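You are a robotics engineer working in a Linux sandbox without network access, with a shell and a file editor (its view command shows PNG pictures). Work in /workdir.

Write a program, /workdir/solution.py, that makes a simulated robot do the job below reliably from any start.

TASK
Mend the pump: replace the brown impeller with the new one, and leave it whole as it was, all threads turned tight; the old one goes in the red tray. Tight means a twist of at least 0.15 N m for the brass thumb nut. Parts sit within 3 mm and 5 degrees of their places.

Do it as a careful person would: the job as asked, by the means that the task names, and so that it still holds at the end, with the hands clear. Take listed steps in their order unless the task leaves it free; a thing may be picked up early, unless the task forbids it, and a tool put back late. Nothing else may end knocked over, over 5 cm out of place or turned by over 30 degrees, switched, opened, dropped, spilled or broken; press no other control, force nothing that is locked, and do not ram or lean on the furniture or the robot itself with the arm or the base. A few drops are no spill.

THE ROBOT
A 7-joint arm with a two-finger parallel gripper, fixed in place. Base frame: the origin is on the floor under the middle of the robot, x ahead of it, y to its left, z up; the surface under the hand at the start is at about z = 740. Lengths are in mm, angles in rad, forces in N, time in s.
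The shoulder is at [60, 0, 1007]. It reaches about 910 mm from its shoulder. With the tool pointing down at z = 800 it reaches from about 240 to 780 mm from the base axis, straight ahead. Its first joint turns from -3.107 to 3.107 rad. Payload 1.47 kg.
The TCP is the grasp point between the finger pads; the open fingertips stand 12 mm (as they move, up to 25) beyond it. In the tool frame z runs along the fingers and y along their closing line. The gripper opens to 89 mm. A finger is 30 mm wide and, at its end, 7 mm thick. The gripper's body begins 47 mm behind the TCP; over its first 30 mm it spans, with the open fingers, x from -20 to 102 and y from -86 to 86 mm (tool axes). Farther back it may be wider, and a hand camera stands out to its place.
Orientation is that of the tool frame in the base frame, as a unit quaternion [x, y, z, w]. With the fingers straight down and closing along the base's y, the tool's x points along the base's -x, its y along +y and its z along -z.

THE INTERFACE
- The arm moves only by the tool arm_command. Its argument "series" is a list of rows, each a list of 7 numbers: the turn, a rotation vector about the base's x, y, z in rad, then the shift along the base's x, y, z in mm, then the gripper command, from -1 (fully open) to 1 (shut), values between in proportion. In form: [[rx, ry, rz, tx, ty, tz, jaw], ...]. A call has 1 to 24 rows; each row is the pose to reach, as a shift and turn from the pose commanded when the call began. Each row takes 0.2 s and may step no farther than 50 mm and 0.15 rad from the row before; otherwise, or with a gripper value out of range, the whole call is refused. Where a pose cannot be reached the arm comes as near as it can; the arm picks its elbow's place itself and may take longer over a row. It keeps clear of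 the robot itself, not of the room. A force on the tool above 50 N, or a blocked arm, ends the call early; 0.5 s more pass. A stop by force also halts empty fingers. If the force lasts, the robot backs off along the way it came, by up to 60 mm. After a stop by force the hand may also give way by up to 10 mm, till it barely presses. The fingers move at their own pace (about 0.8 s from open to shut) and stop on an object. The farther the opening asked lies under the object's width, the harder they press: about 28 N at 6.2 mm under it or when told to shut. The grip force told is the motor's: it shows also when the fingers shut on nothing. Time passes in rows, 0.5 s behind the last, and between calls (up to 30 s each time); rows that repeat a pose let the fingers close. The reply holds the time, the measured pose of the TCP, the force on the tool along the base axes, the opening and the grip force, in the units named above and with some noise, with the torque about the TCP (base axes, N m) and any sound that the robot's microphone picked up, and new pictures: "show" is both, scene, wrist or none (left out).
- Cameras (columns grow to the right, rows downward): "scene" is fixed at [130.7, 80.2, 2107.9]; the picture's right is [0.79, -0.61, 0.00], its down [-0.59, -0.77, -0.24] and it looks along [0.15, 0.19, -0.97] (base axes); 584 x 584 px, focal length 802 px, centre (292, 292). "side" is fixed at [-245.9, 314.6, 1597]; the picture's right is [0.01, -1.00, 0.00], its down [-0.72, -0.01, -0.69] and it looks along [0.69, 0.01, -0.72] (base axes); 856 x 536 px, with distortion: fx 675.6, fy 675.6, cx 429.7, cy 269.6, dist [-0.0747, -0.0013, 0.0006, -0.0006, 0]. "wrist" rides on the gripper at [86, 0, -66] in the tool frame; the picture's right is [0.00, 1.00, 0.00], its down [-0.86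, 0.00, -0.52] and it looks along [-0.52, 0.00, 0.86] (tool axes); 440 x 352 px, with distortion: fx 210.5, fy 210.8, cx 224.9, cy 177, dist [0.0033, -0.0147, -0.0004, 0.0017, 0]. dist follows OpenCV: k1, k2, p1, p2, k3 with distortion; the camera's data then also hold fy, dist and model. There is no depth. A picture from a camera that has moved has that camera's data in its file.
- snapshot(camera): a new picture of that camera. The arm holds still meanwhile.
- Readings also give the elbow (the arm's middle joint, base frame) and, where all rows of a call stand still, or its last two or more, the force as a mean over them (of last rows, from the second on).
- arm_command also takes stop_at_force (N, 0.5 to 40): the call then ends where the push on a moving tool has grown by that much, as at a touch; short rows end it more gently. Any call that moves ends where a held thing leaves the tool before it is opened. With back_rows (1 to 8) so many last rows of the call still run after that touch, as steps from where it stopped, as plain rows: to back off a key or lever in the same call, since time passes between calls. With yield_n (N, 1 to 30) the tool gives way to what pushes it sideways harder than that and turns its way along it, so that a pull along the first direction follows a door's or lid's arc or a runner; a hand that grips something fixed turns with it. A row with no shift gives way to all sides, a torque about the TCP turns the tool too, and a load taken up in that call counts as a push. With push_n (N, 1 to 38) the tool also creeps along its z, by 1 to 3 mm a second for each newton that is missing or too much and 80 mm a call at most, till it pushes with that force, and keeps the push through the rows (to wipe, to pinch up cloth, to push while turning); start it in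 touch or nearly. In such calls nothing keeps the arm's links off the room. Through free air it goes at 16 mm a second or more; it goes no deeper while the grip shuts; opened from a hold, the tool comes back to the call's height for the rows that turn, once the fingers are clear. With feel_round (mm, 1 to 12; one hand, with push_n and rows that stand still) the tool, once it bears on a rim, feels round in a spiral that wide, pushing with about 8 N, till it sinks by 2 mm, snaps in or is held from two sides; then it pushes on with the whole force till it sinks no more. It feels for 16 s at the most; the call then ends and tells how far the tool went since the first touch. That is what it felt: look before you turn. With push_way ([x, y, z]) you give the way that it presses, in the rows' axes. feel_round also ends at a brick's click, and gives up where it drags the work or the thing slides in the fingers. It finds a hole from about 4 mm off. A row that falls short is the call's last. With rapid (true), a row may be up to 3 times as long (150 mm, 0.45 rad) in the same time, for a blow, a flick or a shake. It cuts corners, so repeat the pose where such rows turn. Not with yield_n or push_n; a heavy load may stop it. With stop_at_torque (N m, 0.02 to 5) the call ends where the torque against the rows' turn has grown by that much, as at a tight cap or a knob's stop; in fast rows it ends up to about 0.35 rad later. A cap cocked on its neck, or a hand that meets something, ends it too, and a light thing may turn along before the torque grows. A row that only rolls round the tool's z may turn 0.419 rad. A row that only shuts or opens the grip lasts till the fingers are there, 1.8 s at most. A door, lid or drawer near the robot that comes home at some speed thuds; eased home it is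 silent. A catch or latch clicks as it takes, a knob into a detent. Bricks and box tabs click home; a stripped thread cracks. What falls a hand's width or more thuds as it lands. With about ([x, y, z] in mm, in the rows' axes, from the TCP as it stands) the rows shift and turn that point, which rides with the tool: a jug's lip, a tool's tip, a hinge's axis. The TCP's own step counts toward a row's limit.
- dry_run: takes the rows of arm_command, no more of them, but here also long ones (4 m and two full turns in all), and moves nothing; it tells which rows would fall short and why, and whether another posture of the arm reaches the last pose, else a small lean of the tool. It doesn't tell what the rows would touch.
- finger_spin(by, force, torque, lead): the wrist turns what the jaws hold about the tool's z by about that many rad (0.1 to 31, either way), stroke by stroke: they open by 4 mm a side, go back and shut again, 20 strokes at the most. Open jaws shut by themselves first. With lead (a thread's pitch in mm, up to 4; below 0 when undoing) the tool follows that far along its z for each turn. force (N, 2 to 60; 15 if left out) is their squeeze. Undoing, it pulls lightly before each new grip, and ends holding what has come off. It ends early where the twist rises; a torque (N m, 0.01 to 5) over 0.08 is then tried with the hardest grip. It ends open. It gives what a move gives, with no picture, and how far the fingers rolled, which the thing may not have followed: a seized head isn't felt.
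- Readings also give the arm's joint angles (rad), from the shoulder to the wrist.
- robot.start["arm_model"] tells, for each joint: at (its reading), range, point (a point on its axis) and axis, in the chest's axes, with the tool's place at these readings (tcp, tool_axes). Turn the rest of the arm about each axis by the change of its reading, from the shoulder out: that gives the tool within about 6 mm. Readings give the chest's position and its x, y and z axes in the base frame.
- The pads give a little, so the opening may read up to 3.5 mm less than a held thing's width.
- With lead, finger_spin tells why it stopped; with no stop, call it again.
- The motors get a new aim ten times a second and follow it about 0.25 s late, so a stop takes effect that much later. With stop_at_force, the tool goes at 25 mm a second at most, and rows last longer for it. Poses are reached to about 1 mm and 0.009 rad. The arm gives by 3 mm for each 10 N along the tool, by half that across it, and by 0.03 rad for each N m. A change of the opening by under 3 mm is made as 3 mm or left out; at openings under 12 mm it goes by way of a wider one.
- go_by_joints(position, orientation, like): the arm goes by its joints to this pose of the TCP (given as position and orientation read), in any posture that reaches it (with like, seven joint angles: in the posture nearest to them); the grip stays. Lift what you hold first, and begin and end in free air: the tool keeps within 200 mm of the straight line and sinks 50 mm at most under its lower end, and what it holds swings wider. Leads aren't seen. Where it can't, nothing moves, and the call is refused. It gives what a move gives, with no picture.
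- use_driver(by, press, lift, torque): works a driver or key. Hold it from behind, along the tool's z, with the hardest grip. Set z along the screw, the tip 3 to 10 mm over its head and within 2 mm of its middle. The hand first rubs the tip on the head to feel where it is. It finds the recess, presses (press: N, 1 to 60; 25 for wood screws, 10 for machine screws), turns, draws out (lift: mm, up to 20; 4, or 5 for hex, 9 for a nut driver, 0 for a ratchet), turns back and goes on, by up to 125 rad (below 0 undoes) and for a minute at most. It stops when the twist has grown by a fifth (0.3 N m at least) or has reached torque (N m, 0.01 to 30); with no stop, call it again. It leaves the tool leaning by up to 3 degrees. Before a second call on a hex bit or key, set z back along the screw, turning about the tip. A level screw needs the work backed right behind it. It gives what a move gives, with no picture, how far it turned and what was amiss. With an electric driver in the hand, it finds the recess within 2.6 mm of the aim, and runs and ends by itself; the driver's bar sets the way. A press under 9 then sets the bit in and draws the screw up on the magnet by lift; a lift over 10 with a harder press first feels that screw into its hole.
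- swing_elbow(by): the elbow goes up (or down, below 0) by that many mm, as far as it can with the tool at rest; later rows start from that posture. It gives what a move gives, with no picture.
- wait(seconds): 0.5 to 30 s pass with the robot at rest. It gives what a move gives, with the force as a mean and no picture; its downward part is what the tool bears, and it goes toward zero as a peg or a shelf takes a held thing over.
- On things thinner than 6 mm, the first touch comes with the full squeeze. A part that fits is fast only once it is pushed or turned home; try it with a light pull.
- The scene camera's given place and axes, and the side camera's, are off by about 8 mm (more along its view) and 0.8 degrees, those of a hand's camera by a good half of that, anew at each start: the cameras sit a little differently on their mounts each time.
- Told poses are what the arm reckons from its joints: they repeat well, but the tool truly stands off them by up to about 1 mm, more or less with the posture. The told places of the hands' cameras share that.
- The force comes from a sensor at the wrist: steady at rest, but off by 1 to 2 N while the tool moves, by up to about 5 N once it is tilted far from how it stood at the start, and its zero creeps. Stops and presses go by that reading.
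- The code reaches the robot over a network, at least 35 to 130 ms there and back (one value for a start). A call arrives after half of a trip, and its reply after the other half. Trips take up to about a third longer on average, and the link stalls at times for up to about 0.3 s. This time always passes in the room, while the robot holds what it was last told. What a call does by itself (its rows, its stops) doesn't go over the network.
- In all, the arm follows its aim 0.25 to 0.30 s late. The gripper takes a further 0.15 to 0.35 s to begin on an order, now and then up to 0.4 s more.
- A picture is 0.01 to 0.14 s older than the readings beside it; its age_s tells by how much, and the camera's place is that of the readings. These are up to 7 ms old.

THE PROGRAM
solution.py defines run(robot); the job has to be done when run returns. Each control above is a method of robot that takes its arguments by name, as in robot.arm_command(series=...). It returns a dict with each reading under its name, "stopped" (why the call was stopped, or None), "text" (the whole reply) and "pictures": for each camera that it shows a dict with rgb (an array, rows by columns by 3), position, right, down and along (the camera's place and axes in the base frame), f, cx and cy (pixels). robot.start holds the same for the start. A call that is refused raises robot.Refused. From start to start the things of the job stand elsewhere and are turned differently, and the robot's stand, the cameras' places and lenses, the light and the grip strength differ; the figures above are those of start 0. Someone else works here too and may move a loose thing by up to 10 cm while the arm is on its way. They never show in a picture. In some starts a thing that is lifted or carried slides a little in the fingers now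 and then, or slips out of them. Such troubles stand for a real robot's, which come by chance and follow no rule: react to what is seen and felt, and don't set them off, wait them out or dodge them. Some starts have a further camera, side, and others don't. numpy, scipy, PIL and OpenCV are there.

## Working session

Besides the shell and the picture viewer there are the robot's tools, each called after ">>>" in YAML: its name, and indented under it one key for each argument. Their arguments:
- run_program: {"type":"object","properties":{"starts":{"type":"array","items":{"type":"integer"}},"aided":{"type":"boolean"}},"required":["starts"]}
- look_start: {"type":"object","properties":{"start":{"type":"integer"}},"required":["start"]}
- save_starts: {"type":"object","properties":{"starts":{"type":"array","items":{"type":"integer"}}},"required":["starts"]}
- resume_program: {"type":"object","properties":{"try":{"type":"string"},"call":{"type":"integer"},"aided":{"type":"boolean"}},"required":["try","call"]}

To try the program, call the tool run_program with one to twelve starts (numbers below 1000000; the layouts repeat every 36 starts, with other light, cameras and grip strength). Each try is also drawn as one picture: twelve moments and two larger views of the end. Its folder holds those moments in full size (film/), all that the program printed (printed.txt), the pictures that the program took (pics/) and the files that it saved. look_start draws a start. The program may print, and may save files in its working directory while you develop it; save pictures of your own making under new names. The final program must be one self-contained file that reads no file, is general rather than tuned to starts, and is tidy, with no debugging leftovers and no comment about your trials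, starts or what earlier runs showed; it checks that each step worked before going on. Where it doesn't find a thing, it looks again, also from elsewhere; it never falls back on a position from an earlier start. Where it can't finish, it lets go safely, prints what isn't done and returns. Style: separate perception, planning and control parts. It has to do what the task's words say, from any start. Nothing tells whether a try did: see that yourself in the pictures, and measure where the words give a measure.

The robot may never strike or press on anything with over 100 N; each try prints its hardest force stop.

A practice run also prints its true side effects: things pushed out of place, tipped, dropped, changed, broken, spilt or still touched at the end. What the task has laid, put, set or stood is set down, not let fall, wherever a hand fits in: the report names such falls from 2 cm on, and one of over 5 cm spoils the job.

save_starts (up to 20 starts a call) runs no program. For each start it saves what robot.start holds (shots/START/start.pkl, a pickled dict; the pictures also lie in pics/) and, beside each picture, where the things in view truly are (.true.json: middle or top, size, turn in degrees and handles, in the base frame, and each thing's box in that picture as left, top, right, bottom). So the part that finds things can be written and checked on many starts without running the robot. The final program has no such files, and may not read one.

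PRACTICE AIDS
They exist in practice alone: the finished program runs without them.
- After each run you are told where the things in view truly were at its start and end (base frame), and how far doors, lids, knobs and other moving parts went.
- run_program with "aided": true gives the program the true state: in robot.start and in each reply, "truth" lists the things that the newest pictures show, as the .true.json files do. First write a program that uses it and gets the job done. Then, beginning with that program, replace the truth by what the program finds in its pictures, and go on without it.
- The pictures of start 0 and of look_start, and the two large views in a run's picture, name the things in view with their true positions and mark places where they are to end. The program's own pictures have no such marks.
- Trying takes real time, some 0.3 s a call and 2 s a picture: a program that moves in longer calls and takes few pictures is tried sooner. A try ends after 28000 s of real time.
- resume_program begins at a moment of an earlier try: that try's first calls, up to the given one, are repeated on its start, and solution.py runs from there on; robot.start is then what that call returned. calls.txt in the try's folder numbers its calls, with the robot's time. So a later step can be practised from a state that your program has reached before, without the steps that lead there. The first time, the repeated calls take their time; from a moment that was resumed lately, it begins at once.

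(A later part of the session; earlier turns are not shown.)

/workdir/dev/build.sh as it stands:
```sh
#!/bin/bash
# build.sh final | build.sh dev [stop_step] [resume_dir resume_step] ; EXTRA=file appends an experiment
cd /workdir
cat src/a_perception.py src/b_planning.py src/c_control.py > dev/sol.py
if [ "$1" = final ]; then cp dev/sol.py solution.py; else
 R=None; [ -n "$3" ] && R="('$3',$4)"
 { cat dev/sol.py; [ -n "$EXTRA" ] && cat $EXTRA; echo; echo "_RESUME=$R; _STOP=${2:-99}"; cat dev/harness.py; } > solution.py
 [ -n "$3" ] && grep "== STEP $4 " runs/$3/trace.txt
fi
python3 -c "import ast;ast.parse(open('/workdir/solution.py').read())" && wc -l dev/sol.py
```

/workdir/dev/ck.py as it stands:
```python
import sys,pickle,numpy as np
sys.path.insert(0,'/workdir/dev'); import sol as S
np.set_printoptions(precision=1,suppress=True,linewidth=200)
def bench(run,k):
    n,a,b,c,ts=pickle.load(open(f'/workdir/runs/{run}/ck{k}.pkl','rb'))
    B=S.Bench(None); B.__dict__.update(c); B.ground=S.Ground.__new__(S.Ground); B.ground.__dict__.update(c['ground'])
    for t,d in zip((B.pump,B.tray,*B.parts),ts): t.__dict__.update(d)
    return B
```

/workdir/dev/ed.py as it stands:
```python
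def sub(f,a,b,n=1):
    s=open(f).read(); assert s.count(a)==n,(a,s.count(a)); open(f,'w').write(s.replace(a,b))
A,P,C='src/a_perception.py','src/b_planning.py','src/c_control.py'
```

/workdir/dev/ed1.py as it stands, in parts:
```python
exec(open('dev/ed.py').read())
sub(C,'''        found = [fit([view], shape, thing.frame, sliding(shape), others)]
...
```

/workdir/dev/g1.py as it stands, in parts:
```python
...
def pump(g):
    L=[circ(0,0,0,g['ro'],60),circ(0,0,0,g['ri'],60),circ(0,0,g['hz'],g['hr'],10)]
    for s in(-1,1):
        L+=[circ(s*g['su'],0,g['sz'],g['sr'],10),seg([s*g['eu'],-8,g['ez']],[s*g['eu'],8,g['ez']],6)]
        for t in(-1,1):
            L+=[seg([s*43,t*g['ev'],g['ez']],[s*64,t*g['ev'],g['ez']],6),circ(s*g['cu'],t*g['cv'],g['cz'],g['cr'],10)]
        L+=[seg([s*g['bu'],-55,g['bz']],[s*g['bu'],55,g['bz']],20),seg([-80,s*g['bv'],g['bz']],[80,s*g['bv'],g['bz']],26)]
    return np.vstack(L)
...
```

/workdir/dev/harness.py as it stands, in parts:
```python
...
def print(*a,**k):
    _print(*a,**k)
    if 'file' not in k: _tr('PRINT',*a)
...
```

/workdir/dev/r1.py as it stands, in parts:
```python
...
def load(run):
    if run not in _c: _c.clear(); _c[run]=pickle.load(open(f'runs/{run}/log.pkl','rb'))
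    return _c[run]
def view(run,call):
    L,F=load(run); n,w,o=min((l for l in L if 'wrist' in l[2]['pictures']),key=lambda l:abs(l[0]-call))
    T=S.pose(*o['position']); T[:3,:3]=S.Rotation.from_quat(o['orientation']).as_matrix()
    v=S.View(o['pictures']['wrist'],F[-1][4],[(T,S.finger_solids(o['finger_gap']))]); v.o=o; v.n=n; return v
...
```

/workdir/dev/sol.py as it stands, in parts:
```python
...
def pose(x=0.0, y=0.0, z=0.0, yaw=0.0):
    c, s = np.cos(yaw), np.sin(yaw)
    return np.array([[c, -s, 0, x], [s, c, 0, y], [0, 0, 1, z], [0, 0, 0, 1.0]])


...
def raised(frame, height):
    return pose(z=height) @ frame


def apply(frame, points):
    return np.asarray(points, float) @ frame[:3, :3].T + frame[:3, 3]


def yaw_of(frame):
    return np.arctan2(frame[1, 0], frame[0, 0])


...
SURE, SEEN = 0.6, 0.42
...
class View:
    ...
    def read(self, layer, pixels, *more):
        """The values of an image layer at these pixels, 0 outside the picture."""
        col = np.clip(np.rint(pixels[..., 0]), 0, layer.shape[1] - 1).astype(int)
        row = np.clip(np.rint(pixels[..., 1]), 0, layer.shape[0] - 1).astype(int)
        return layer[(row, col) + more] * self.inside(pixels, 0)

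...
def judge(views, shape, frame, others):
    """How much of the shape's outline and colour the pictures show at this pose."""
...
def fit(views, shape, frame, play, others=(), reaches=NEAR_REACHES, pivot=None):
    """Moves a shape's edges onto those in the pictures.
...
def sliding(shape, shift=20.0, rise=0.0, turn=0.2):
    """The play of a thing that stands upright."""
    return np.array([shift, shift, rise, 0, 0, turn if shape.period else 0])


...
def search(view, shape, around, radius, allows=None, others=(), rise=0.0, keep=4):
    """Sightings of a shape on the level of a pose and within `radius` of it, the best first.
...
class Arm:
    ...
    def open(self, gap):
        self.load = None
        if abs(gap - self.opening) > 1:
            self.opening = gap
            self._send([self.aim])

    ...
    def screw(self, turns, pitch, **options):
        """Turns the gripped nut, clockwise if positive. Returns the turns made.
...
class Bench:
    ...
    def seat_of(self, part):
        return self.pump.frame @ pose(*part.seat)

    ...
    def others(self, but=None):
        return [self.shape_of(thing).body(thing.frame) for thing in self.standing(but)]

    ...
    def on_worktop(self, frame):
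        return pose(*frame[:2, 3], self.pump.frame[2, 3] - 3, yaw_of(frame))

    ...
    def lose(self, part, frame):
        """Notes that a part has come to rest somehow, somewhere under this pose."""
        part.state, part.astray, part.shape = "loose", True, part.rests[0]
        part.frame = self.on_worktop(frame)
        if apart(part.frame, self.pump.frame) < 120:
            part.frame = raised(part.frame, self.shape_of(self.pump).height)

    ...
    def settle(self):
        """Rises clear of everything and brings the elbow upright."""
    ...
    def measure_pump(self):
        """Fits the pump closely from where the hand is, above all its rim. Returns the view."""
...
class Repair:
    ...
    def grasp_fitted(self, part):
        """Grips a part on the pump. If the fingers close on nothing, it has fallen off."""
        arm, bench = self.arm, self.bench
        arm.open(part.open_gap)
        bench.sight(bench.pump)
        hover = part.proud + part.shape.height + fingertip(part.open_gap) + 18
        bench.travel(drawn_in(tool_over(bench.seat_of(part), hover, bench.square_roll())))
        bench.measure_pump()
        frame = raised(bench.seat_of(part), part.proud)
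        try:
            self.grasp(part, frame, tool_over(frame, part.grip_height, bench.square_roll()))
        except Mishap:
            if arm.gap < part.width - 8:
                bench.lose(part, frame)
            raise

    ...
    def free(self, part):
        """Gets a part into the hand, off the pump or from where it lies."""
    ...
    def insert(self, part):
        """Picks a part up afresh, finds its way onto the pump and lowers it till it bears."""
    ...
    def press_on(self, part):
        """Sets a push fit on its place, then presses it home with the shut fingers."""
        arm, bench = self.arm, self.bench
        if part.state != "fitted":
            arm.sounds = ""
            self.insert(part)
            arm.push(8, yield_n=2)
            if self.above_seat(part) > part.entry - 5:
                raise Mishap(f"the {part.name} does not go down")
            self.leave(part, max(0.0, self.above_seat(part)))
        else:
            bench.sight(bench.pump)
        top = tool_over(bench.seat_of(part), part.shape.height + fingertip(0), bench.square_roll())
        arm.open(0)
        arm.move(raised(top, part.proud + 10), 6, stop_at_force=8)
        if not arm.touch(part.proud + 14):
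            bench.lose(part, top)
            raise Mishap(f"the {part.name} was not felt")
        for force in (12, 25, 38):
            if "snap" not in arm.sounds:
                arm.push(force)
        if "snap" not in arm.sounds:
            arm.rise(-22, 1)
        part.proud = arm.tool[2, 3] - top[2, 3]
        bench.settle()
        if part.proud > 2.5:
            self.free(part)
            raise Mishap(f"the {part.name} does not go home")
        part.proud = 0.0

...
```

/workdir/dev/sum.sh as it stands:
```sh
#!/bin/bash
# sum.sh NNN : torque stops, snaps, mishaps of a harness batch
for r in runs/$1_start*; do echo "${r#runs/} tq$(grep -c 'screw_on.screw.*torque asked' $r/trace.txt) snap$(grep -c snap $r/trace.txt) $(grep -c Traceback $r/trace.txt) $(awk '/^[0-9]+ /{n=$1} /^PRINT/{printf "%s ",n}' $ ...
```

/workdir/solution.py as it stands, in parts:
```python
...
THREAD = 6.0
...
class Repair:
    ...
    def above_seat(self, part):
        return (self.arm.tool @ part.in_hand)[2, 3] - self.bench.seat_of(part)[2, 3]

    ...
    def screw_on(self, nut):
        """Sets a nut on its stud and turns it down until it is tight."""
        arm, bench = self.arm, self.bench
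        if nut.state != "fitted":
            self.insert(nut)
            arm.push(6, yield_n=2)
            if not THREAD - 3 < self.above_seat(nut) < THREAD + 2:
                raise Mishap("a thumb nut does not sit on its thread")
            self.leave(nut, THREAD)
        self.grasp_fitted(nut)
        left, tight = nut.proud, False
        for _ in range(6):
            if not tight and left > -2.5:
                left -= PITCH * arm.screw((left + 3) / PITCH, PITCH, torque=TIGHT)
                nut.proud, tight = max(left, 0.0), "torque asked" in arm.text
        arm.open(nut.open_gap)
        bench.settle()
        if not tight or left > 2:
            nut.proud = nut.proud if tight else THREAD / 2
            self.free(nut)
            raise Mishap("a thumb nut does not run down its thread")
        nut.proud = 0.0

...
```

View /workdir/dev/v/a.png

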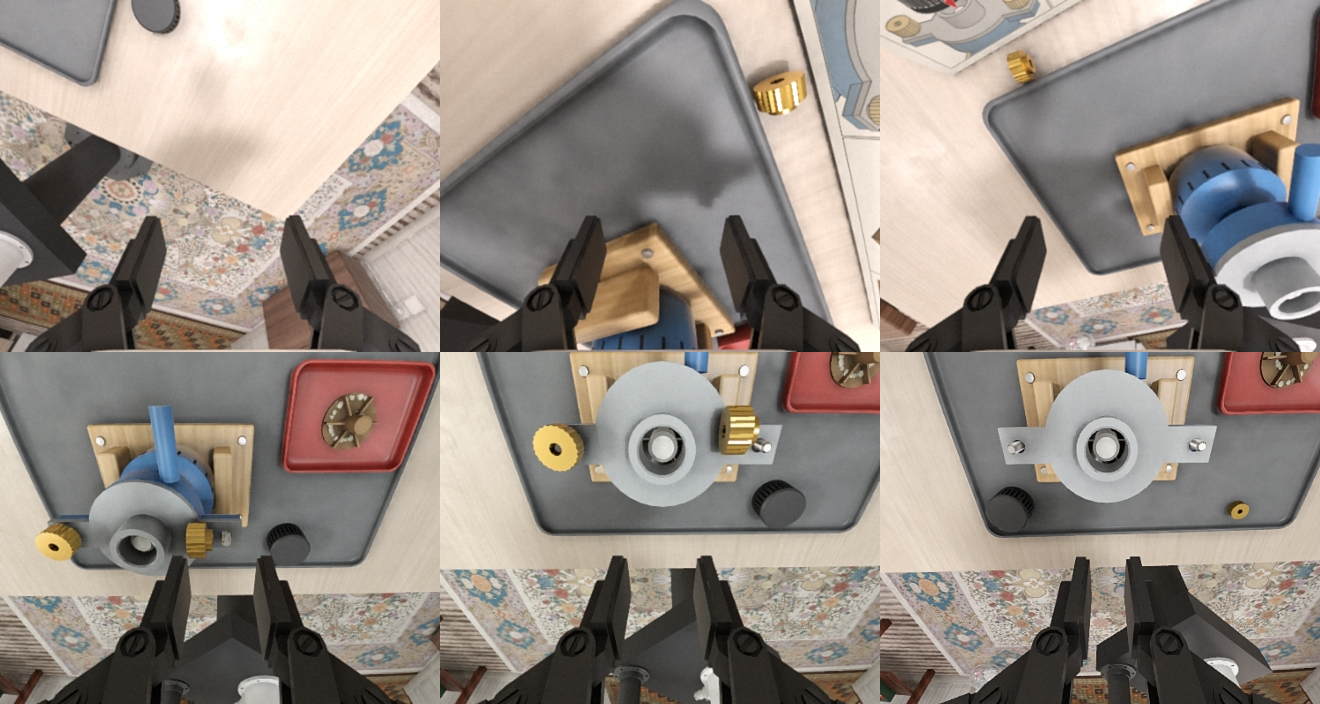

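```bash
cd /workdir && cat > dev/s13.py <<'E'
# s13.py run... : score of a fitted part in the view taken before it is gripped
import sys,re; sys.path.insert(0,'dev')
from r1 import *
from ck import bench
for run in sys.argv[1:]:
    L,F=load(run); T=open(f'runs/{run}/trace.txt').read()
    steps=[(int(k),int(n)) for k,n in re.findall(r'===== STEP (\d+) .* after call (\d+)',T)]; out=[]
    for i,n,sh,fr,m in F:
        call,where,o=L[i]
        if n!='measure_pump' or 'grasp_fitted' not in where: continue
        k=max(k for k,c in steps if c<call)
        if k not in(2,3,4,5,6,9,10): continue
        B=bench(run,k); part={2:B.strainer,3:B.nuts[0],4:B.nuts[1],5:B.cover,6:B.old,9:B.nuts[1],10:B.nuts[0]}[k]
        mid=S.apply(fr,(0,0,S.RIM_Z)); B.pump.frame=S.pose(*mid[:2],B.pump.frame[2,3],S.yaw_of(fr))
        if k>8: part.state,part.proud='fitted',6
        frame=S.raised(B.seat_of(part),part.proud); v=view(run,call)
        if np.linalg.norm(np.array(o['position'][:2])-frame[:2,3])>25: continue
        s=S.fit([v],part.shape,frame,S.sliding(part.shape,1,2,0.5),B.others(),(3,2,1.5)); j=S.judge([v],part.shape,frame,B.others())
        out.append(f'{k}:{s.edges:.2f}/{j.edges:.2f}/{s.colour:.1f}')
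    print(run[-3:],' '.join(out))
E
python3 dev/s13.py 051_start16{0,1,2,3} 045_start{100,132,139} > dev/v/o1.txt 2>&1 & cd /workdir; python3 dev/s13.py 051_start16{4,5,6,7} 045_start{819,1080} 2>&1 | cut -c1-260; wait; cut -c1-260 dev/v/o1.txt
```

```text
164 
165 
166 
167 
819 
080 
160 
161 
162 
163 
Traceback (most recent call last):
  File "/workdir/dev/s13.py", line 6, in <module>
    L,F=load(run); T=open(f'runs/{run}/trace.txt').read()
        ~~~~^^^^^
  File "/workdir/dev/r1.py", line 8, in load
    if run not in _c: _c.clear(); _c[run]=pickle.load(open(f'runs/{run}/log.pkl','rb'))
                                                      ~~~~^^^^^^^^^^^^^^^^^^^^^^^^^^^^
FileNotFoundError: [Errno 2] No such file or directory: 'runs/045_start100/log.pkl'
```

```bash
cd /workdir && sed -i "s/ or 'grasp_fitted' not in where/ or o['finger_force']>5/" dev/s13.py; ls runs/045*/log.pkl | tr '\n' ' '; python3 dev/s13.py 051_start16{0,1,2,3} $(ls -d runs/045*/log.pkl | head -4 | cut -d/ -f2) > dev/v/o1.txt 2>&1 & cd /workdir; sleep 1; python3 dev/s13.py 051_start16{4,5,6,7} $(ls -d runs/045*/log.pkl | tail -4 | cut -d/ -f2) 2>&1 | cut -c1-220; wait; cut -c1-220 dev/v/o1.txt
```

```text
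runs/045_start1008/log.pkl runs/045_start1080/log.pkl runs/045_start1323/log.pkl runs/045_start1395/log.pkl runs/045_start1404/log.pkl runs/045_start423/log.pkl runs/045_start684/log.pkl runs/045_start711/log.pkl runs/045_start819/log.pkl runs/045_start891/log.pkl 164 2:0.87/0.90/1.0 3:0.97/0.96/1.0 4:0.98/0.98/1.0 5:0.83/0.83/1.0 6:0.87/0.87/1.0 9:0.96/0.95/1.0 10:0.18/0.20/0.0 10:0.97/0.96/1.0
165 2:0.89/0.89/1.0 3:0.98/1.00/1.0 4:0.99/0.98/1.0 5:0.85/0.85/1.0 6:0.87/0.86/1.0 9:0.27/0.25/0.0
166 2:0.85/0.86/1.0 3:0.94/0.94/1.0 4:1.00/0.96/1.0 5:0.83/0.83/1.0 6:0.91/0.89/1.0 9:0.25/0.26/0.0 9:1.00/0.99/1.0 10:0.20/0.20/0.0 10:1.00/1.00/1.0
167 2:0.78/0.85/1.0 3:0.98/0.96/1.0 4:0.98/0.98/1.0 5:0.80/0.79/1.0 6:0.83/0.81/1.0 9:0.92/0.87/1.0 10:0.91/0.90/1.0
684 2:0.89/0.87/1.0 3:1.00/0.99/1.0 4:0.98/0.98/1.0 5:0.84/0.84/1.0 6:0.84/0.86/1.0 9:0.94/0.93/1.0 10:0.99/0.98/1.0
711 2:0.82/0.85/1.0 3:0.93/0.95/1.0 4:0.99/0.99/1.0 5:0.80/0.79/1.0 6:0.86/0.85/1.0 9:0.95/0.93/1.0 10:0.98/0.98/1.0
819 2:0.84/0.89/1.0 3:0.97/0.95/1.0 4:0.90/0.89/1.0 5:0.77/0.77/1.0 6:0.89/0.89/1.0 9:0.95/0.96/1.0 10:0.92/0.92/1.0
891 2:0.84/0.85/1.0 3:0.98/0.97/1.0 4:0.96/0.96/1.0 5:0.83/0.83/1.0 6:0.87/0.87/1.0 9:0.97/0.95/1.0 10:0.98/0.96/1.0
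160 2:0.87/0.90/1.0 3:0.99/0.99/1.0 4:0.93/0.92/1.0 5:0.83/0.83/1.0 6:0.86/0.85/1.0 9:0.15/0.11/0.0
161 2:0.91/0.90/1.0 3:0.96/0.94/1.0 4:0.93/0.94/1.0 5:0.84/0.86/1.0 6:0.87/0.86/1.0 9:0.91/0.91/1.0 10:0.15/0.09/0.0 10:0.91/0.91/1.0
162 2:0.84/0.86/1.0 3:0.99/0.98/1.0 4:1.00/1.00/1.0 5:0.82/0.82/1.0 6:0.86/0.85/1.0 9:0.99/0.96/1.0 10:0.14/0.15/0.0 10:0.98/0.98/1.0
163 2:0.89/0.90/1.0 3:0.98/0.98/1.0 4:0.98/0.97/1.0 5:0.82/0.82/1.0 6:0.85/0.85/1.0 9:0.93/0.93/1.0 10:0.22/0.18/0.0 10:0.25/0.18/0.0 10:0.20/0.22/0.0 10:0.18/0.14/0.0 10:0.21/0.21/0.0 10:0.21/0.17/0.0 10:0.24/0.17/0.0 1
008 2:0.87/0.88/1.0 3:1.00/0.99/1.0 4:1.00/1.00/1.0 5:0.81/0.81/1.0 6:0.84/0.83/1.0 9:1.00/0.99/1.0 10:1.00/1.00/1.0
080 2:0.84/0.84/1.0 3:0.98/0.97/1.0 4:0.99/0.99/1.0 5:0.82/0.81/0.8 6:0.89/0.85/1.0 9:0.98/0.98/1.0 10:1.00/0.99/1.0
323 2:0.92/0.91/1.0 3:0.98/0.94/1.0 4:0.97/0.96/1.0 5:0.81/0.81/1.0 6:0.89/0.90/1.0 9:0.90/0.91/1.0 10:0.96/0.97/1.0
395 2:0.78/0.81/1.0 3:0.98/0.97/1.0 4:0.98/0.97/1.0 5:0.81/0.79/1.0 6:0.82/0.82/1.0 9:0.96/0.99/1.0 10:0.99/0.99/1.0
```

```bash
cd /workdir && python3 - <<'E'
s=open('dev/s13.py').read()
a=s.index("        s=S.fit([v]"); b=s.index("    print(run[-3:]")
s=s[:a]+'''        r=[S.fit([v],part.shape,S.raised(frame,dz),S.sliding(part.shape,0.5,6,0.3),B.others(),S.FAR_REACHES).score for dz in (0,-6,6,-3,3)]
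        out.append(f'{k}:{r[0]:.2f}/{min(r[1:3]):.2f}/{min(r[3:]):.2f}')
'''+s[b:]
open('dev/s14.py','w').write(s)
E
python3 dev/s14.py 051_start16{0,1,2,3} 045_start{1008,1080,1323} > dev/v/o1.txt 2>&1 & cd /workdir; sleep 1; python3 dev/s14.py 051_start16{4,5,6} 045_start{684,711,819,891} 2>&1 | cut -c1-220; wait; cut -c1-220 dev/v/o1.txt
```

```text
164 2:0.87/0.88/0.91 3:0.96/0.96/0.96 4:0.98/0.98/0.98 5:0.83/0.83/0.83 6:0.87/0.87/0.87 9:0.98/0.96/0.98 10:0.07/0.09/0.07 10:0.97/0.97/0.97
165 2:0.90/0.89/0.88 3:0.99/0.99/0.99 4:0.98/0.98/0.98 5:0.85/0.85/0.85 6:0.88/0.87/0.87 9:0.09/0.09/0.09
166 2:0.85/0.85/0.85 3:0.94/0.94/0.94 4:1.00/1.00/1.00 5:0.83/0.83/0.83 6:0.89/0.89/0.89 9:0.10/0.08/0.09 9:0.98/0.98/0.98 10:0.08/0.09/0.05 10:1.00/1.00/1.00
684 2:0.85/0.22/0.83 3:1.00/0.99/0.99 4:0.98/0.98/0.98 5:0.84/0.84/0.84 6:0.85/0.84/0.84 9:0.94/0.94/0.94 10:0.99/0.99/0.99
711 2:0.86/0.80/0.81 3:0.93/0.93/0.93 4:0.99/0.99/0.99 5:0.80/0.80/0.80 6:0.86/0.86/0.86 9:0.95/0.95/0.95 10:0.98/0.98/0.98
819 2:0.86/0.84/0.84 3:0.96/0.37/0.96 4:0.89/0.89/0.89 5:0.77/0.77/0.77 6:0.89/0.88/0.89 9:0.96/0.96/0.95 10:0.92/0.92/0.92
891 2:0.85/0.26/0.85 3:0.98/0.98/0.98 4:0.96/0.96/0.96 5:0.83/0.83/0.83 6:0.87/0.87/0.87 9:0.97/0.97/0.97 10:0.98/0.98/0.98
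160 2:0.88/0.88/0.88 3:0.99/0.99/0.99 4:0.93/0.93/0.93 5:0.83/0.84/0.84 6:0.85/0.85/0.85 9:0.08/0.11/0.08
161 2:0.90/0.90/0.89 3:0.95/0.95/0.95 4:0.93/0.93/0.93 5:0.84/0.84/0.84 6:0.69/0.84/0.69 9:0.91/0.90/0.90 10:0.06/0.03/0.03 10:0.91/0.91/0.91
162 2:0.84/0.83/0.84 3:0.99/0.99/0.99 4:0.99/0.99/0.99 5:0.82/0.82/0.82 6:0.87/0.86/0.86 9:0.99/0.99/0.99 10:0.08/0.05/0.07 10:0.98/0.98/0.98
163 2:0.89/0.87/0.87 3:0.98/0.98/0.98 4:0.98/0.23/0.98 5:0.82/0.82/0.82 6:0.85/0.85/0.85 9:0.93/0.93/0.93 10:0.06/0.06/0.06 10:0.08/0.08/0.08 10:0.07/0.07/0.07 10:0.09/0.09/0.10 10:0.08/0.07/0.05 10:0.08/0.07/0.08 10:0.1
008 2:0.87/0.87/0.87 3:1.00/1.00/1.00 4:0.99/0.99/0.99 5:0.81/0.81/0.81 6:0.84/0.84/0.84 9:1.00/1.00/1.00 10:1.00/1.00/1.00
080 2:0.80/0.26/0.26 3:0.97/0.97/0.97 4:0.99/0.99/0.99 5:0.71/0.71/0.71 6:0.89/0.89/0.89 9:0.98/0.98/0.21 10:1.00/0.99/0.22
323 2:0.92/0.91/0.93 3:0.97/0.96/0.96 4:0.97/0.97/0.97 5:0.82/0.81/0.81 6:0.89/0.88/0.87 9:0.91/0.90/0.90 10:0.96/0.96/0.96
```

```bash
cd /workdir && python3 - <<'E'
exec(open('dev/ed.py').read())
sub(C,'''        """Grips a part on the pump. If the fingers close on nothing, it has fallen off."""
''','''        """Grips a part on the pump. One that is neither felt nor seen there has fallen off."""
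''')
sub(C,'''        bench.measure_pump()
        frame = raised(bench.seat_of(part), part.proud)
''','''        view = bench.measure_pump()
        frame = raised(bench.seat_of(part), part.proud)
''')
sub(C,'''            if arm.gap < part.width - 8:
                bench.lose(part, frame)
''','''            if judge([view], part.shape, frame, bench.others()).score < SEEN:
                bench.lose(part, frame)
''')
sub(C,'''        part.frame = self.on_worktop(frame)
        if apart''','''        part.frame, self.bumps = self.on_worktop(frame), self.bumps[:0]
        if apart''')
sub(C,'''        part.proud = arm.tool[2, 3] - top[2, 3]
        bench.settle()
        if part.proud > 2.5:
            self.free(part)
''','''        left = arm.tool[2, 3] - top[2, 3]
        part.proud = max(left, 0.0)
        bench.settle()
        if abs(left) > 2.5:
            self.free(part)
''')
E
python3 - <<'E'
# how far from the expected height the pressing fingers end, in runs where the snap was heard
import glob,re,numpy as np
out=[]
for f in sorted(glob.glob('/workdir/runs/0[45]*_start*/trace.txt')):
    L=open(f).read().split('\n'); z=None; k=None
    for i,l in enumerate(L):
        m=re.search(r'mount .* pump \[ *\S+ +\S+ +([\d.]+) *\]',l)
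        if m: z=float(m.group(1))
        m=re.match(r'===== STEP (\d+)',l)
        if m: k=int(m.group(1))
        if re.match(r'\d+ press_on\.settle',l) and z:
            p=[x for x in L[:i] if ' p=[' in x][-1]; t=float(re.search(r'p=\[[^,]*,[^,]*,([^\]]*)',p).group(1))
            out.append((k,round(t-(z+(104.5+31 if k==7 else 125+32)+25),1)))
for k in (7,12):
    v=np.array([x for kk,x in out if kk==k]); print(k,len(v),np.sort(v)[:6],np.median(v),np.sort(v)[-6:])
E
```

```text
7 92 [-14.7  -0.5  -0.4  -0.4  -0.4  -0.4] 15.6 [46.3 46.7 46.9 47.3 53.  66.1]
12 84 [-0.6 -0.5 -0.5 -0.4 -0.4 -0.4] 14.600000000000001 [44.5 44.7 45.3 46.1 46.6 46.6]
```

```bash
cd /workdir && dev/build.sh dev && awk 'length>100' dev/sol.py | wc -l; cp -r src src_052
```

```text
1878 dev/sol.py
0
```

>>> run_program:
  starts: [168,169,170,171,172,173,174,175,176,177]
  aided: true

```text
start 168: the program ran to its end; ended at 1348 s after 305 calls; force stops 0; side effects: none; picture: runs/052_start168/film.png
truly, at the start (base frame, mm): grey pump cover middle [463.0, 534.0, 878.0], turned -45.0 degrees; new impeller middle [552.0, 320.0, 761.0], turned 140.0 degrees; brass thumb nut middle [424.0, 573.0, 878.0], turned -45.0 degrees; brass thumb nut middle [503.0, 494.0, 878.0], turned -45.0 degrees; black strainer middle [463.0, 534.0, 887.0], turned -45.0 degrees; pump scrap top [633.0, 449.0, 750.0], turned -45.0 degrees
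truly, at the end (base frame, mm): grey pump cover middle [466.0, 534.0, 878.0], turned -45.0 degrees; new impeller middle [466.0, 533.0, 866.0], turned 135.0 degrees; brass thumb nut middle [426.0, 573.0, 878.0], turned -64.0 degrees; brass thumb nut middle [505.0, 494.0, 878.0], turned -73.0 degrees; black strainer middle [466.0, 534.0, 887.0], turned -45.0 degrees; brown impeller middle [625.0, 443.0, 765.0], turned -45.0 degrees; pump scrap top [634.0, 450.0, 750.0], turned -45.0 degrees; red tray middle [634.0, 450.0, 755.0], turned -45.0 degrees; blue cooler pump middle [472.0, 540.0, 814.0], turned -45.0 degrees; grey tray middle [492.0, 506.0, 747.0], turned -45.0 degrees; pump leaflet middle [718.0, 730.0, 873.0], turned -42.0 degrees

start 169: the program ran to its end; ended at 1323 s after 316 calls; force stops 0; side effects: none; picture: runs/052_start169/film.png
truly, at the start (base frame, mm): grey pump cover middle [322.0, 463.0, 878.0], turned -45.0 degrees; new impeller middle [387.0, 322.0, 761.0], turned -130.0 degrees; brass thumb nut middle [282.0, 503.0, 878.0], turned -45.0 degrees; brass thumb nut middle [361.0, 424.0, 878.0], turned -45.0 degrees; black strainer middle [322.0, 463.0, 887.0], turned -45.0 degrees; pump scrap top [491.0, 378.0, 750.0], turned -45.0 degrees
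truly, at the end (base frame, mm): grey pump cover middle [323.0, 466.0, 878.0], turned -46.0 degrees; new impeller middle [322.0, 465.0, 866.0], turned -105.0 degrees; brass thumb nut middle [283.0, 505.0, 878.0], turned 120.0 degrees; brass thumb nut middle [362.0, 425.0, 878.0], turned 116.0 degrees; black strainer middle [323.0, 466.0, 887.0], turned -46.0 degrees; brown impeller middle [492.0, 380.0, 765.0], turned -45.0 degrees; pump scrap top [492.0, 379.0, 750.0], turned -45.0 degrees; red tray middle [492.0, 379.0, 755.0], turned -45.0 degrees; blue cooler pump middle [329.0, 472.0, 814.0], turned -46.0 degrees; grey tray middle [350.0, 436.0, 747.0], turned -45.0 degrees; pump leaflet middle [552.0, 645.0, 873.0], turned -44.0 degrees

start 170: the program ran to its end; ended at 1364 s after 330 calls; force stops 0; side effects: none; picture: runs/052_start170/film.png
truly, at the start (base frame, mm): grey pump cover middle [392.0, 605.0, 878.0], turned -45.0 degrees; new impeller middle [501.0, 398.0, 761.0], turned 158.0 degrees; brass thumb nut middle [353.0, 644.0, 878.0], turned -45.0 degrees; brass thumb nut middle [432.0, 565.0, 878.0], turned -45.0 degrees; black strainer middle [392.0, 605.0, 887.0], turned -45.0 degrees; pump scrap top [562.0, 520.0, 750.0], turned -45.0 degrees; blue cooler pump middle [399.0, 611.0, 814.0], turned -45.0 degrees
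truly, at the end (base frame, mm): grey pump cover middle [395.0, 602.0, 878.0], turned -45.0 degrees; new impeller middle [395.0, 601.0, 866.0], turned 135.0 degrees; brass thumb nut middle [355.0, 641.0, 878.0], turned 122.0 degrees; brass thumb nut middle [434.0, 561.0, 878.0], turned -64.0 degrees; black strainer middle [395.0, 602.0, 887.0], turned -45.0 degrees; brown impeller middle [556.0, 511.0, 765.0], turned -45.0 degrees; pump scrap top [563.0, 520.0, 750.0], turned -45.0 degrees; red tray middle [563.0, 520.0, 755.0], turned -45.0 degrees; blue cooler pump middle [401.0, 607.0, 814.0], turned -45.0 degrees; grey tray middle [421.0, 577.0, 747.0], turned -45.0 degrees; pump leaflet middle [623.0, 764.0, 873.0], turned -42.0 degrees

start 171: the program ran to its end; ended at 1613 s after 435 calls; force stops 0; side effects: none; picture: runs/052_start171/film.png
truly, at the start (base frame, mm): grey pump cover middle [392.0, 534.0, 878.0], turned -45.0 degrees; new impeller middle [391.0, 287.0, 755.0], turned -157.0 degrees; brass thumb nut middle [353.0, 573.0, 878.0], turned -45.0 degrees; brass thumb nut middle [432.0, 494.0, 878.0], turned -45.0 degrees; black strainer middle [392.0, 534.0, 887.0], turned -45.0 degrees; pump scrap top [562.0, 449.0, 750.0], turned -45.0 degrees; blue cooler pump middle [399.0, 540.0, 814.0], turned -45.0 degrees; grey tray middle [421.0, 506.0, 747.0], turned -45.0 degrees; red tray middle [562.0, 449.0, 755.0], turned -45.0 degrees
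truly, at the end (base frame, mm): grey pump cover middle [396.0, 537.0, 878.0], turned -46.0 degrees; new impeller middle [395.0, 536.0, 866.0], turned -165.0 degrees; brass thumb nut middle [356.0, 576.0, 878.0], turned 45.0 degrees; brass thumb nut middle [435.0, 496.0, 878.0], turned 114.0 degrees; black strainer middle [396.0, 537.0, 887.0], turned -46.0 degrees; brown impeller middle [562.0, 447.0, 765.0], turned -45.0 degrees; pump scrap top [562.0, 450.0, 750.0], turned -45.0 degrees; red tray middle [562.0, 450.0, 755.0], turned -45.0 degrees; blue cooler pump middle [402.0, 542.0, 814.0], turned -45.0 degrees; grey tray middle [421.0, 506.0, 747.0], turned -45.0 degrees; pump leaflet middle [624.0, 726.0, 873.0], turned -46.0 degrees
While trying to screw on the second nut: the part slipped out of the fingers.
While trying to screw on the second nut: the thumb nut is not where it was.

start 172: the program ran to its end; ended at 1321 s after 321 calls; force stops 0; side effects: none; picture: runs/052_start172/film.png
truly, at the start (base frame, mm): grey pump cover middle [251.0, 534.0, 878.0], turned -45.0 degrees; new impeller middle [303.0, 361.0, 761.0], turned -171.0 degrees; brass thumb nut middle [211.0, 573.0, 878.0], turned -45.0 degrees; brass thumb nut middle [291.0, 494.0, 878.0], turned -45.0 degrees; black strainer middle [251.0, 534.0, 887.0], turned -45.0 degrees; pump scrap top [421.0, 449.0, 750.0], turned -45.0 degrees; blue cooler pump middle [257.0, 540.0, 814.0], turned -45.0 degrees; grey tray middle [279.0, 506.0, 747.0], turned -45.0 degrees; red tray middle [421.0, 449.0, 755.0], turned -45.0 degrees
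truly, at the end (base frame, mm): grey pump cover middle [252.0, 533.0, 878.0], turned -44.0 degrees; new impeller middle [252.0, 534.0, 866.0], turned -164.0 degrees; brass thumb nut middle [211.0, 573.0, 878.0], turned 119.0 degrees; brass thumb nut middle [292.0, 495.0, 878.0], turned 119.0 degrees; black strainer middle [252.0, 533.0, 887.0], turned -43.0 degrees; brown impeller middle [421.0, 448.0, 765.0], turned -45.0 degrees; pump scrap top [421.0, 450.0, 750.0], turned -45.0 degrees; red tray middle [421.0, 450.0, 755.0], turned -45.0 degrees; blue cooler pump middle [258.0, 540.0, 814.0], turned -44.0 degrees; grey tray middle [280.0, 506.0, 747.0], turned -45.0 degrees; pump leaflet middle [479.0, 737.0, 873.0], turned -42.0 degrees
While trying to press on the strainer: the strainer is not where it was.

start 173: the program ran to its end; ended at 1325 s after 333 calls; force stops 0; side effects: none; picture: runs/052_start173/film.png
truly, at the start (base frame, mm): grey pump cover middle [286.0, 569.0, 878.0], turned -45.0 degrees; new impeller middle [153.0, 621.0, 761.0], turned -137.0 degrees; brass thumb nut middle [247.0, 609.0, 878.0], turned -45.0 degrees; brass thumb nut middle [326.0, 530.0, 878.0], turned -45.0 degrees; black strainer middle [286.0, 569.0, 887.0], turned -45.0 degrees; pump scrap top [456.0, 484.0, 750.0], turned -45.0 degrees
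truly, at the end (base frame, mm): grey pump cover middle [289.0, 572.0, 878.0], turned -45.0 degrees; new impeller middle [288.0, 571.0, 866.0], turned 134.0 degrees; brass thumb nut middle [249.0, 611.0, 878.0], turned 110.0 degrees; brass thumb nut middle [328.0, 531.0, 878.0], turned 118.0 degrees; black strainer middle [289.0, 572.0, 887.0], turned -45.0 degrees; brown impeller middle [457.0, 483.0, 765.0], turned -45.0 degrees; pump scrap top [456.0, 485.0, 750.0], turned -45.0 degrees; red tray middle [456.0, 485.0, 755.0], turned -45.0 degrees; blue cooler pump middle [295.0, 578.0, 814.0], turned -45.0 degrees; grey tray middle [315.0, 542.0, 747.0], turned -45.0 degrees; pump leaflet middle [500.0, 751.0, 873.0], turned -39.0 degrees
While trying to screw on the second nut: the thumb nut is not where it was.

start 174: the program ran to its end; ended at 1351 s after 323 calls; force stops 0; side effects: none; picture: runs/052_start174/film.png
truly, at the start (base frame, mm): grey pump cover middle [392.0, 605.0, 878.0], turned -45.0 degrees; new impeller middle [257.0, 661.0, 761.0], turned 139.0 degrees; brass thumb nut middle [353.0, 644.0, 878.0], turned -45.0 degrees; brass thumb nut middle [432.0, 565.0, 878.0], turned -45.0 degrees; black strainer middle [392.0, 605.0, 887.0], turned -45.0 degrees; pump scrap top [562.0, 520.0, 750.0], turned -45.0 degrees
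truly, at the end (base frame, mm): grey pump cover middle [390.0, 604.0, 878.0], turned -45.0 degrees; new impeller middle [391.0, 604.0, 866.0], turned 135.0 degrees; brass thumb nut middle [351.0, 644.0, 878.0], turned 106.0 degrees; brass thumb nut middle [430.0, 565.0, 878.0], turned -71.0 degrees; black strainer middle [390.0, 604.0, 887.0], turned -50.0 degrees; brown impeller middle [557.0, 511.0, 765.0], turned -37.0 degrees; pump scrap top [562.0, 520.0, 750.0], turned -45.0 degrees; red tray middle [562.0, 520.0, 755.0], turned -45.0 degrees; blue cooler pump middle [397.0, 611.0, 814.0], turned -45.0 degrees; grey tray middle [421.0, 577.0, 747.0], turned -45.0 degrees; pump leaflet middle [673.0, 794.0, 873.0], turned -45.0 degrees

start 175: the program ran to its end; ended at 1281 s after 300 calls; force stops 0; side effects: none; picture: runs/052_start175/film.png
truly, at the start (base frame, mm): grey pump cover middle [286.0, 569.0, 878.0], turned -45.0 degrees; new impeller middle [379.0, 341.0, 761.0], turned -165.0 degrees; brass thumb nut middle [247.0, 609.0, 878.0], turned -45.0 degrees; brass thumb nut middle [326.0, 530.0, 878.0], turned -45.0 degrees; black strainer middle [286.0, 569.0, 887.0], turned -45.0 degrees; pump scrap top [456.0, 484.0, 750.0], turned -45.0 degrees; blue cooler pump middle [293.0, 576.0, 814.0], turned -45.0 degrees; grey tray middle [315.0, 541.0, 747.0], turned -45.0 degrees; red tray middle [456.0, 484.0, 755.0], turned -45.0 degrees
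truly, at the end (base frame, mm): grey pump cover middle [288.0, 572.0, 878.0], turned -45.0 degrees; new impeller middle [288.0, 571.0, 866.0], turned -165.0 degrees; brass thumb nut middle [249.0, 611.0, 878.0], turned 117.0 degrees; brass thumb nut middle [327.0, 531.0, 878.0], turned 117.0 degrees; black strainer middle [288.0, 572.0, 887.0], turned -45.0 degrees; brown impeller middle [456.0, 483.0, 765.0], turned -44.0 degrees; pump scrap top [457.0, 485.0, 750.0], turned -45.0 degrees; red tray middle [457.0, 485.0, 755.0], turned -45.0 degrees; blue cooler pump middle [294.0, 578.0, 814.0], turned -45.0 degrees; grey tray middle [315.0, 542.0, 747.0], turned -45.0 degrees; pump leaflet middle [530.0, 725.0, 873.0], turned -54.0 degrees

start 176: the program ran to its end; ended at 1389 s after 338 calls; force stops 0; side effects: none; picture: runs/052_start176/film.png
truly, at the start (base frame, mm): grey pump cover middle [463.0, 534.0, 878.0], turned -45.0 degrees; new impeller middle [427.0, 420.0, 761.0], turned -140.0 degrees; brass thumb nut middle [424.0, 573.0, 878.0], turned -45.0 degrees; brass thumb nut middle [503.0, 494.0, 878.0], turned -45.0 degrees; black strainer middle [463.0, 534.0, 887.0], turned -45.0 degrees; pump scrap top [562.0, 367.0, 750.0], turned -131.0 degrees
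truly, at the end (base frame, mm): grey pump cover middle [466.0, 535.0, 878.0], turned -45.0 degrees; new impeller middle [465.0, 534.0, 866.0], turned 14.0 degrees; brass thumb nut middle [426.0, 574.0, 878.0], turned -82.0 degrees; brass thumb nut middle [505.0, 494.0, 878.0], turned -62.0 degrees; black strainer middle [466.0, 535.0, 887.0], turned -45.0 degrees; brown impeller middle [563.0, 367.0, 765.0], turned -45.0 degrees; pump scrap top [563.0, 368.0, 750.0], turned -131.0 degrees; red tray middle [563.0, 368.0, 755.0], turned -131.0 degrees; blue cooler pump middle [472.0, 541.0, 814.0], turned -45.0 degrees; grey tray middle [492.0, 506.0, 747.0], turned -45.0 degrees
While trying to take off the second nut: the part slipped out of the fingers.

start 177: the program ran to its end; ended at 1287 s after 299 calls; force stops 0; side effects: none; picture: runs/052_start177/film.png
truly, at the start (base frame, mm): grey pump cover middle [357.0, 499.0, 878.0], turned -45.0 degrees; new impeller middle [460.0, 336.0, 761.0], turned 104.0 degrees; brass thumb nut middle [317.0, 538.0, 878.0], turned -45.0 degrees; brass thumb nut middle [397.0, 459.0, 878.0], turned -45.0 degrees; black strainer middle [357.0, 499.0, 887.0], turned -45.0 degrees; pump scrap top [527.0, 414.0, 750.0], turned -45.0 degrees; blue cooler pump middle [363.0, 505.0, 814.0], turned -45.0 degrees; grey tray middle [385.0, 470.0, 747.0], turned -45.0 degrees; red tray middle [527.0, 414.0, 755.0], turned -45.0 degrees
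truly, at the end (base frame, mm): grey pump cover middle [356.0, 502.0, 878.0], turned -47.0 degrees; new impeller middle [357.0, 502.0, 866.0], turned 134.0 degrees; brass thumb nut middle [318.0, 543.0, 878.0], turned 117.0 degrees; brass thumb nut middle [395.0, 462.0, 878.0], turned 113.0 degrees; black strainer middle [356.0, 502.0, 887.0], turned -46.0 degrees; brown impeller middle [527.0, 413.0, 765.0], turned -45.0 degrees; pump scrap top [527.0, 414.0, 750.0], turned -45.0 degrees; red tray middle [527.0, 414.0, 755.0], turned -45.0 degrees; blue cooler pump middle [363.0, 509.0, 814.0], turned -46.0 degrees; grey tray middle [386.0, 471.0, 747.0], turned -45.0 degrees; pump leaflet middle [568.0, 687.0, 873.0], turned -47.0 degrees
```

```bash
cd /workdir && dev/build.sh final && dev/sum.sh 052 | tr '\n' ';'; echo; cat > dev/audit.py <<'E'
import glob,re,sys,collections,numpy as np
H=collections.defaultdict(list)
for f in sorted(sum((glob.glob(f'runs/{b}_start*/trace.txt') for b in sys.argv[1:]),[])):
    L=open(f).read().split('\n'); run=f[5:-10]; roll=0; k=0; last=''
    for i,l in enumerate(L):
        m=re.match(r'===== STEP (\d+)',l)
        if m: k=int(m.group(1)); roll=0
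        if re.match(r'\d+ ',l) and ' p=[' in l: last=l.split()[1]
        m=re.match(r'\s+above_seat (.*?) (-?[\d.]+) \[',l)
        if m and 'push' in last and 'above_seat' not in L[i-1]: H[f'after {last} {m.group(1)}'].append((float(m.group(2)),run))
        m=re.search(r'screw_on\.screw.*fingers rolled: (\S+)',l)
        if m:
            roll+=float(m.group(1))/6.283
            if 'torque asked' in l: H['turns to tight'].append((round(roll,2),run)); roll=0
        m=re.match(r'\s+fit (measure_pump|take_aim) .* S=([\d.]+)',l)
        if m: H[m.group(1)].append((float(m.group(2)),run))
        m=re.match(r'\s+fit measure_held .* e=([\d.]+)',l)
        if m: H['held edges'].append((float(m.group(1)),run))
        m=re.search(r'^\d+ grasp\.grip\.open .* g=([\d.]+)',l)
        if m and 'grasped' in L[i+1]: H['gap '+L[i+1].split()[1]].append((float(m.group(1)),run))
for k,v in sorted(H.items()):
    v.sort(); print(f'{k:42s} n={len(v):4d} low {[x for x,_ in v[:4]]} med {v[len(v)//2][0]} high {[x for x,_ in v[-4:]]} {v[0][1]} {v[-1][1]}')
E
python3 dev/audit.py 036 038 040 041 045 049 052
```

```text
1878 dev/sol.py
052_start168 tq2 snap2 0 ;052_start169 tq2 snap2 0 ;052_start170 tq2 snap2 0 ;052_start171 tq2 snap2 0 206 300 ;052_start172 tq2 snap2 0 268 ;052_start173 tq2 snap2 0 202 ;052_start174 tq2 snap2 0 ;052_start175 tq2 snap2 0 ;052_start176 tq2 snap2 0 101 ;052_start177 tq2 snap2 0 ;
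after press_on.insert.push new impeller    n=   1 low [2.25] med 2.25 high [2.25] 041_start148 041_start148
after press_on.insert.push strainer        n=   1 low [1.53] med 1.53 high [1.53] 036_start107 036_start107
after press_on.push new impeller           n=  62 low [-0.95, 0.09, 0.56, 0.63] med 1.53 high [2.17, 2.17, 2.28, 2.55] 038_start120 038_start127
after press_on.push strainer               n=  62 low [0.03, 0.09, 0.22, 0.23] med 1.02 high [1.65, 1.65, 1.89, 2.08] 038_start121 036_start103
after put_on.insert.push cover             n=   2 low [9.77, 12.34] med 12.34 high [9.77, 12.34] 045_start1080 036_start107
after put_on.push cover                    n=   2 low [9.87, 13.13] med 13.13 high [9.87, 13.13] 045_start1080 036_start107
after screw_on.insert.push thumb nut       n=   3 low [4.83, 5.58, 6.42] med 5.58 high [4.83, 5.58, 6.42] 041_start141 052_start169
after screw_on.push thumb nut              n=  20 low [5.68, 5.75, 6.14, 6.22] med 6.61 high [6.74, 7.02, 7.09, 7.25] 052_start171 052_start175
gap brown                                  n=  62 low [15.8, 15.8, 15.8, 15.8] med 16.0 high [16.1, 16.1, 16.1, 16.1] 036_start29 052_start177
gap cover                                  n= 141 low [33.8, 33.8, 33.8, 33.8] med 34.0 high [34.1, 34.1, 34.1, 34.1] 036_start29 052_start177
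gap new                                    n=  63 low [15.5, 15.5, 15.5, 15.5] med 15.6 high [16.0, 16.1, 16.1, 16.1] 038_start123 052_start177
gap strainer                               n= 128 low [51.1, 51.1, 51.1, 51.2] med 52.0 high [52.2, 52.2, 52.2, 52.2] 036_start14 049_start215
gap thumb                                  n= 395 low [22.0, 22.0, 22.1, 22.1] med 22.8 high [22.9, 22.9, 23.2, 24.1] 040_start134 040_start131
held edges                                 n= 312 low [0.14, 0.2, 0.21, 0.24] med 0.78 high [0.97, 0.97, 0.99, 1.0] 040_start203 038_start126
measure_pump                               n= 760 low [0.7, 0.73, 0.73, 0.74] med 0.83 high [0.92, 0.92, 0.94, 0.94] 045_start423 041_start143
take_aim                                   n= 341 low [0.25, 0.34, 0.36, 0.37] med 0.89 high [1.0, 1.0, 1.0, 1.0] 052_start173 052_start177
turns to tight                             n= 124 low [5.96, 5.96, 5.99, 5.99] med 6.03 high [6.08, 6.08, 6.11, 6.13] 038_start125 040_start138
```

```bash
cd /workdir && python3 - <<'E'
exec(open('dev/ed.py').read())
sub(C,'''            if not THREAD - 3 < self.above_seat(nut) < THREAD + 2:
''','''            if abs(self.above_seat(nut) - THREAD) > 2.5:
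''')
E
dev/build.sh final && awk 'length>100' solution.py | wc -l; cp -r src src_053; cp solution.py dev/final_053.py; python3 -m pyflakes solution.py 2>&1 | head -5; diff dev/final_047.py solution.py
```

```text
1878 dev/sol.py
0
python3.13: No module named pyflakes
244c244
< OLD_RESTS, NEW_RESTS = (rests(shape, rims((27.2, 0), (2.5, 0), (7.9, 30)), 90, 131, 180)
---
> OLD_RESTS, NEW_RESTS = (rests(shape, rims((27.2, 0), (2.5, 0), (7.9, 30)), 26, 47, 90, 131, 180)
1191,1194c1191,1196
<         return [(shape, *zone) for shape in thing.rests for zone in (
<             (self.on_worktop(around), radius, beside_base),
<             (raised(self.pump.frame, BASE_TOP), 110, on_base),
<             (raised(self.pump.frame, RIM_Z + COVER_THICK), STUD_X + 15, None))]
---
>         zones = [(self.on_worktop(around), radius, beside_base),
>                  (raised(self.pump.frame, BASE_TOP), 110, on_base),
>                  (raised(self.pump.frame, RIM_Z + COVER_THICK), STUD_X + 15, None)]
>         if self.cover.state != "fitted":
>             zones.append((self.seat_of(self.new), 30, None))
>         return [(shape, *zone) for shape in thing.rests for zone in zones]
1196,1197c1198,1199
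<     def lose(self, part):
<         """Notes that a part has come to rest somehow, somewhere under the hand."""
---
>     def lose(self, part, frame):
>         """Notes that a part has come to rest somehow, somewhere under this pose."""
1199c1201
<         part.frame = self.on_worktop(self.arm.tool @ part.in_hand)
---
>         part.frame, self.bumps = self.on_worktop(frame), self.bumps[:0]
1350c1352,1355
<         """Finds a part that is astray, and tells from close up how it lies."""
---
>         """Finds a part that is astray, and tells from close up how it lies.
> 
>         One that only leans gets its upright shape and a tilted pose.
>         """
1363a1369,1370
>         if tilt_of(part.shape.rest) < np.radians(50):
>             part.shape, part.frame = part.rests[0], part.frame @ part.shape.rest
1505a1513
>         """Grips a part on the pump. One that is neither felt nor seen there has fallen off."""
1511c1519
<         bench.measure_pump()
---
>         view = bench.measure_pump()
1513c1521,1526
<         self.grasp(part, frame, tool_over(frame, part.grip_height, bench.square_roll()))
---
>         try:
>             self.grasp(part, frame, tool_over(frame, part.grip_height, bench.square_roll()))
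>         except Mishap:
>             if judge([view], part.shape, frame, bench.others()).score < SEEN:
>                 bench.lose(part, frame)
>             raise
1602c1615
<             self.bench.lose(part)
---
>             self.bench.lose(part, frame)
1613c1626
<         pump, roll = bench.pump.frame, bench.square_roll()
---
>         pump, roll = bench.pump.frame, yaw_of(self.seating_pose(part, 0))
1787a1801
>             bench.lose(part, top)
1794c1808,1809
<         part.proud = arm.tool[2, 3] - top[2, 3]
---
>         left = arm.tool[2, 3] - top[2, 3]
>         part.proud = max(left, 0.0)
1796c1811
<         if part.proud > 2.5:
---
>         if abs(left) > 2.5:
1806,1807c1821,1823
<             if self.above_seat(nut) < THREAD / 2:
<                 raise Mishap("a thumb nut slides down its stud")
---
>             arm.push(6, yield_n=2)
>             if abs(self.above_seat(nut) - THREAD) > 2.5:
>                 raise Mishap("a thumb nut does not sit on its thread")
1830c1846
<             bench.lose(part)
---
>             bench.lose(part, arm.tool @ part.in_hand)
```

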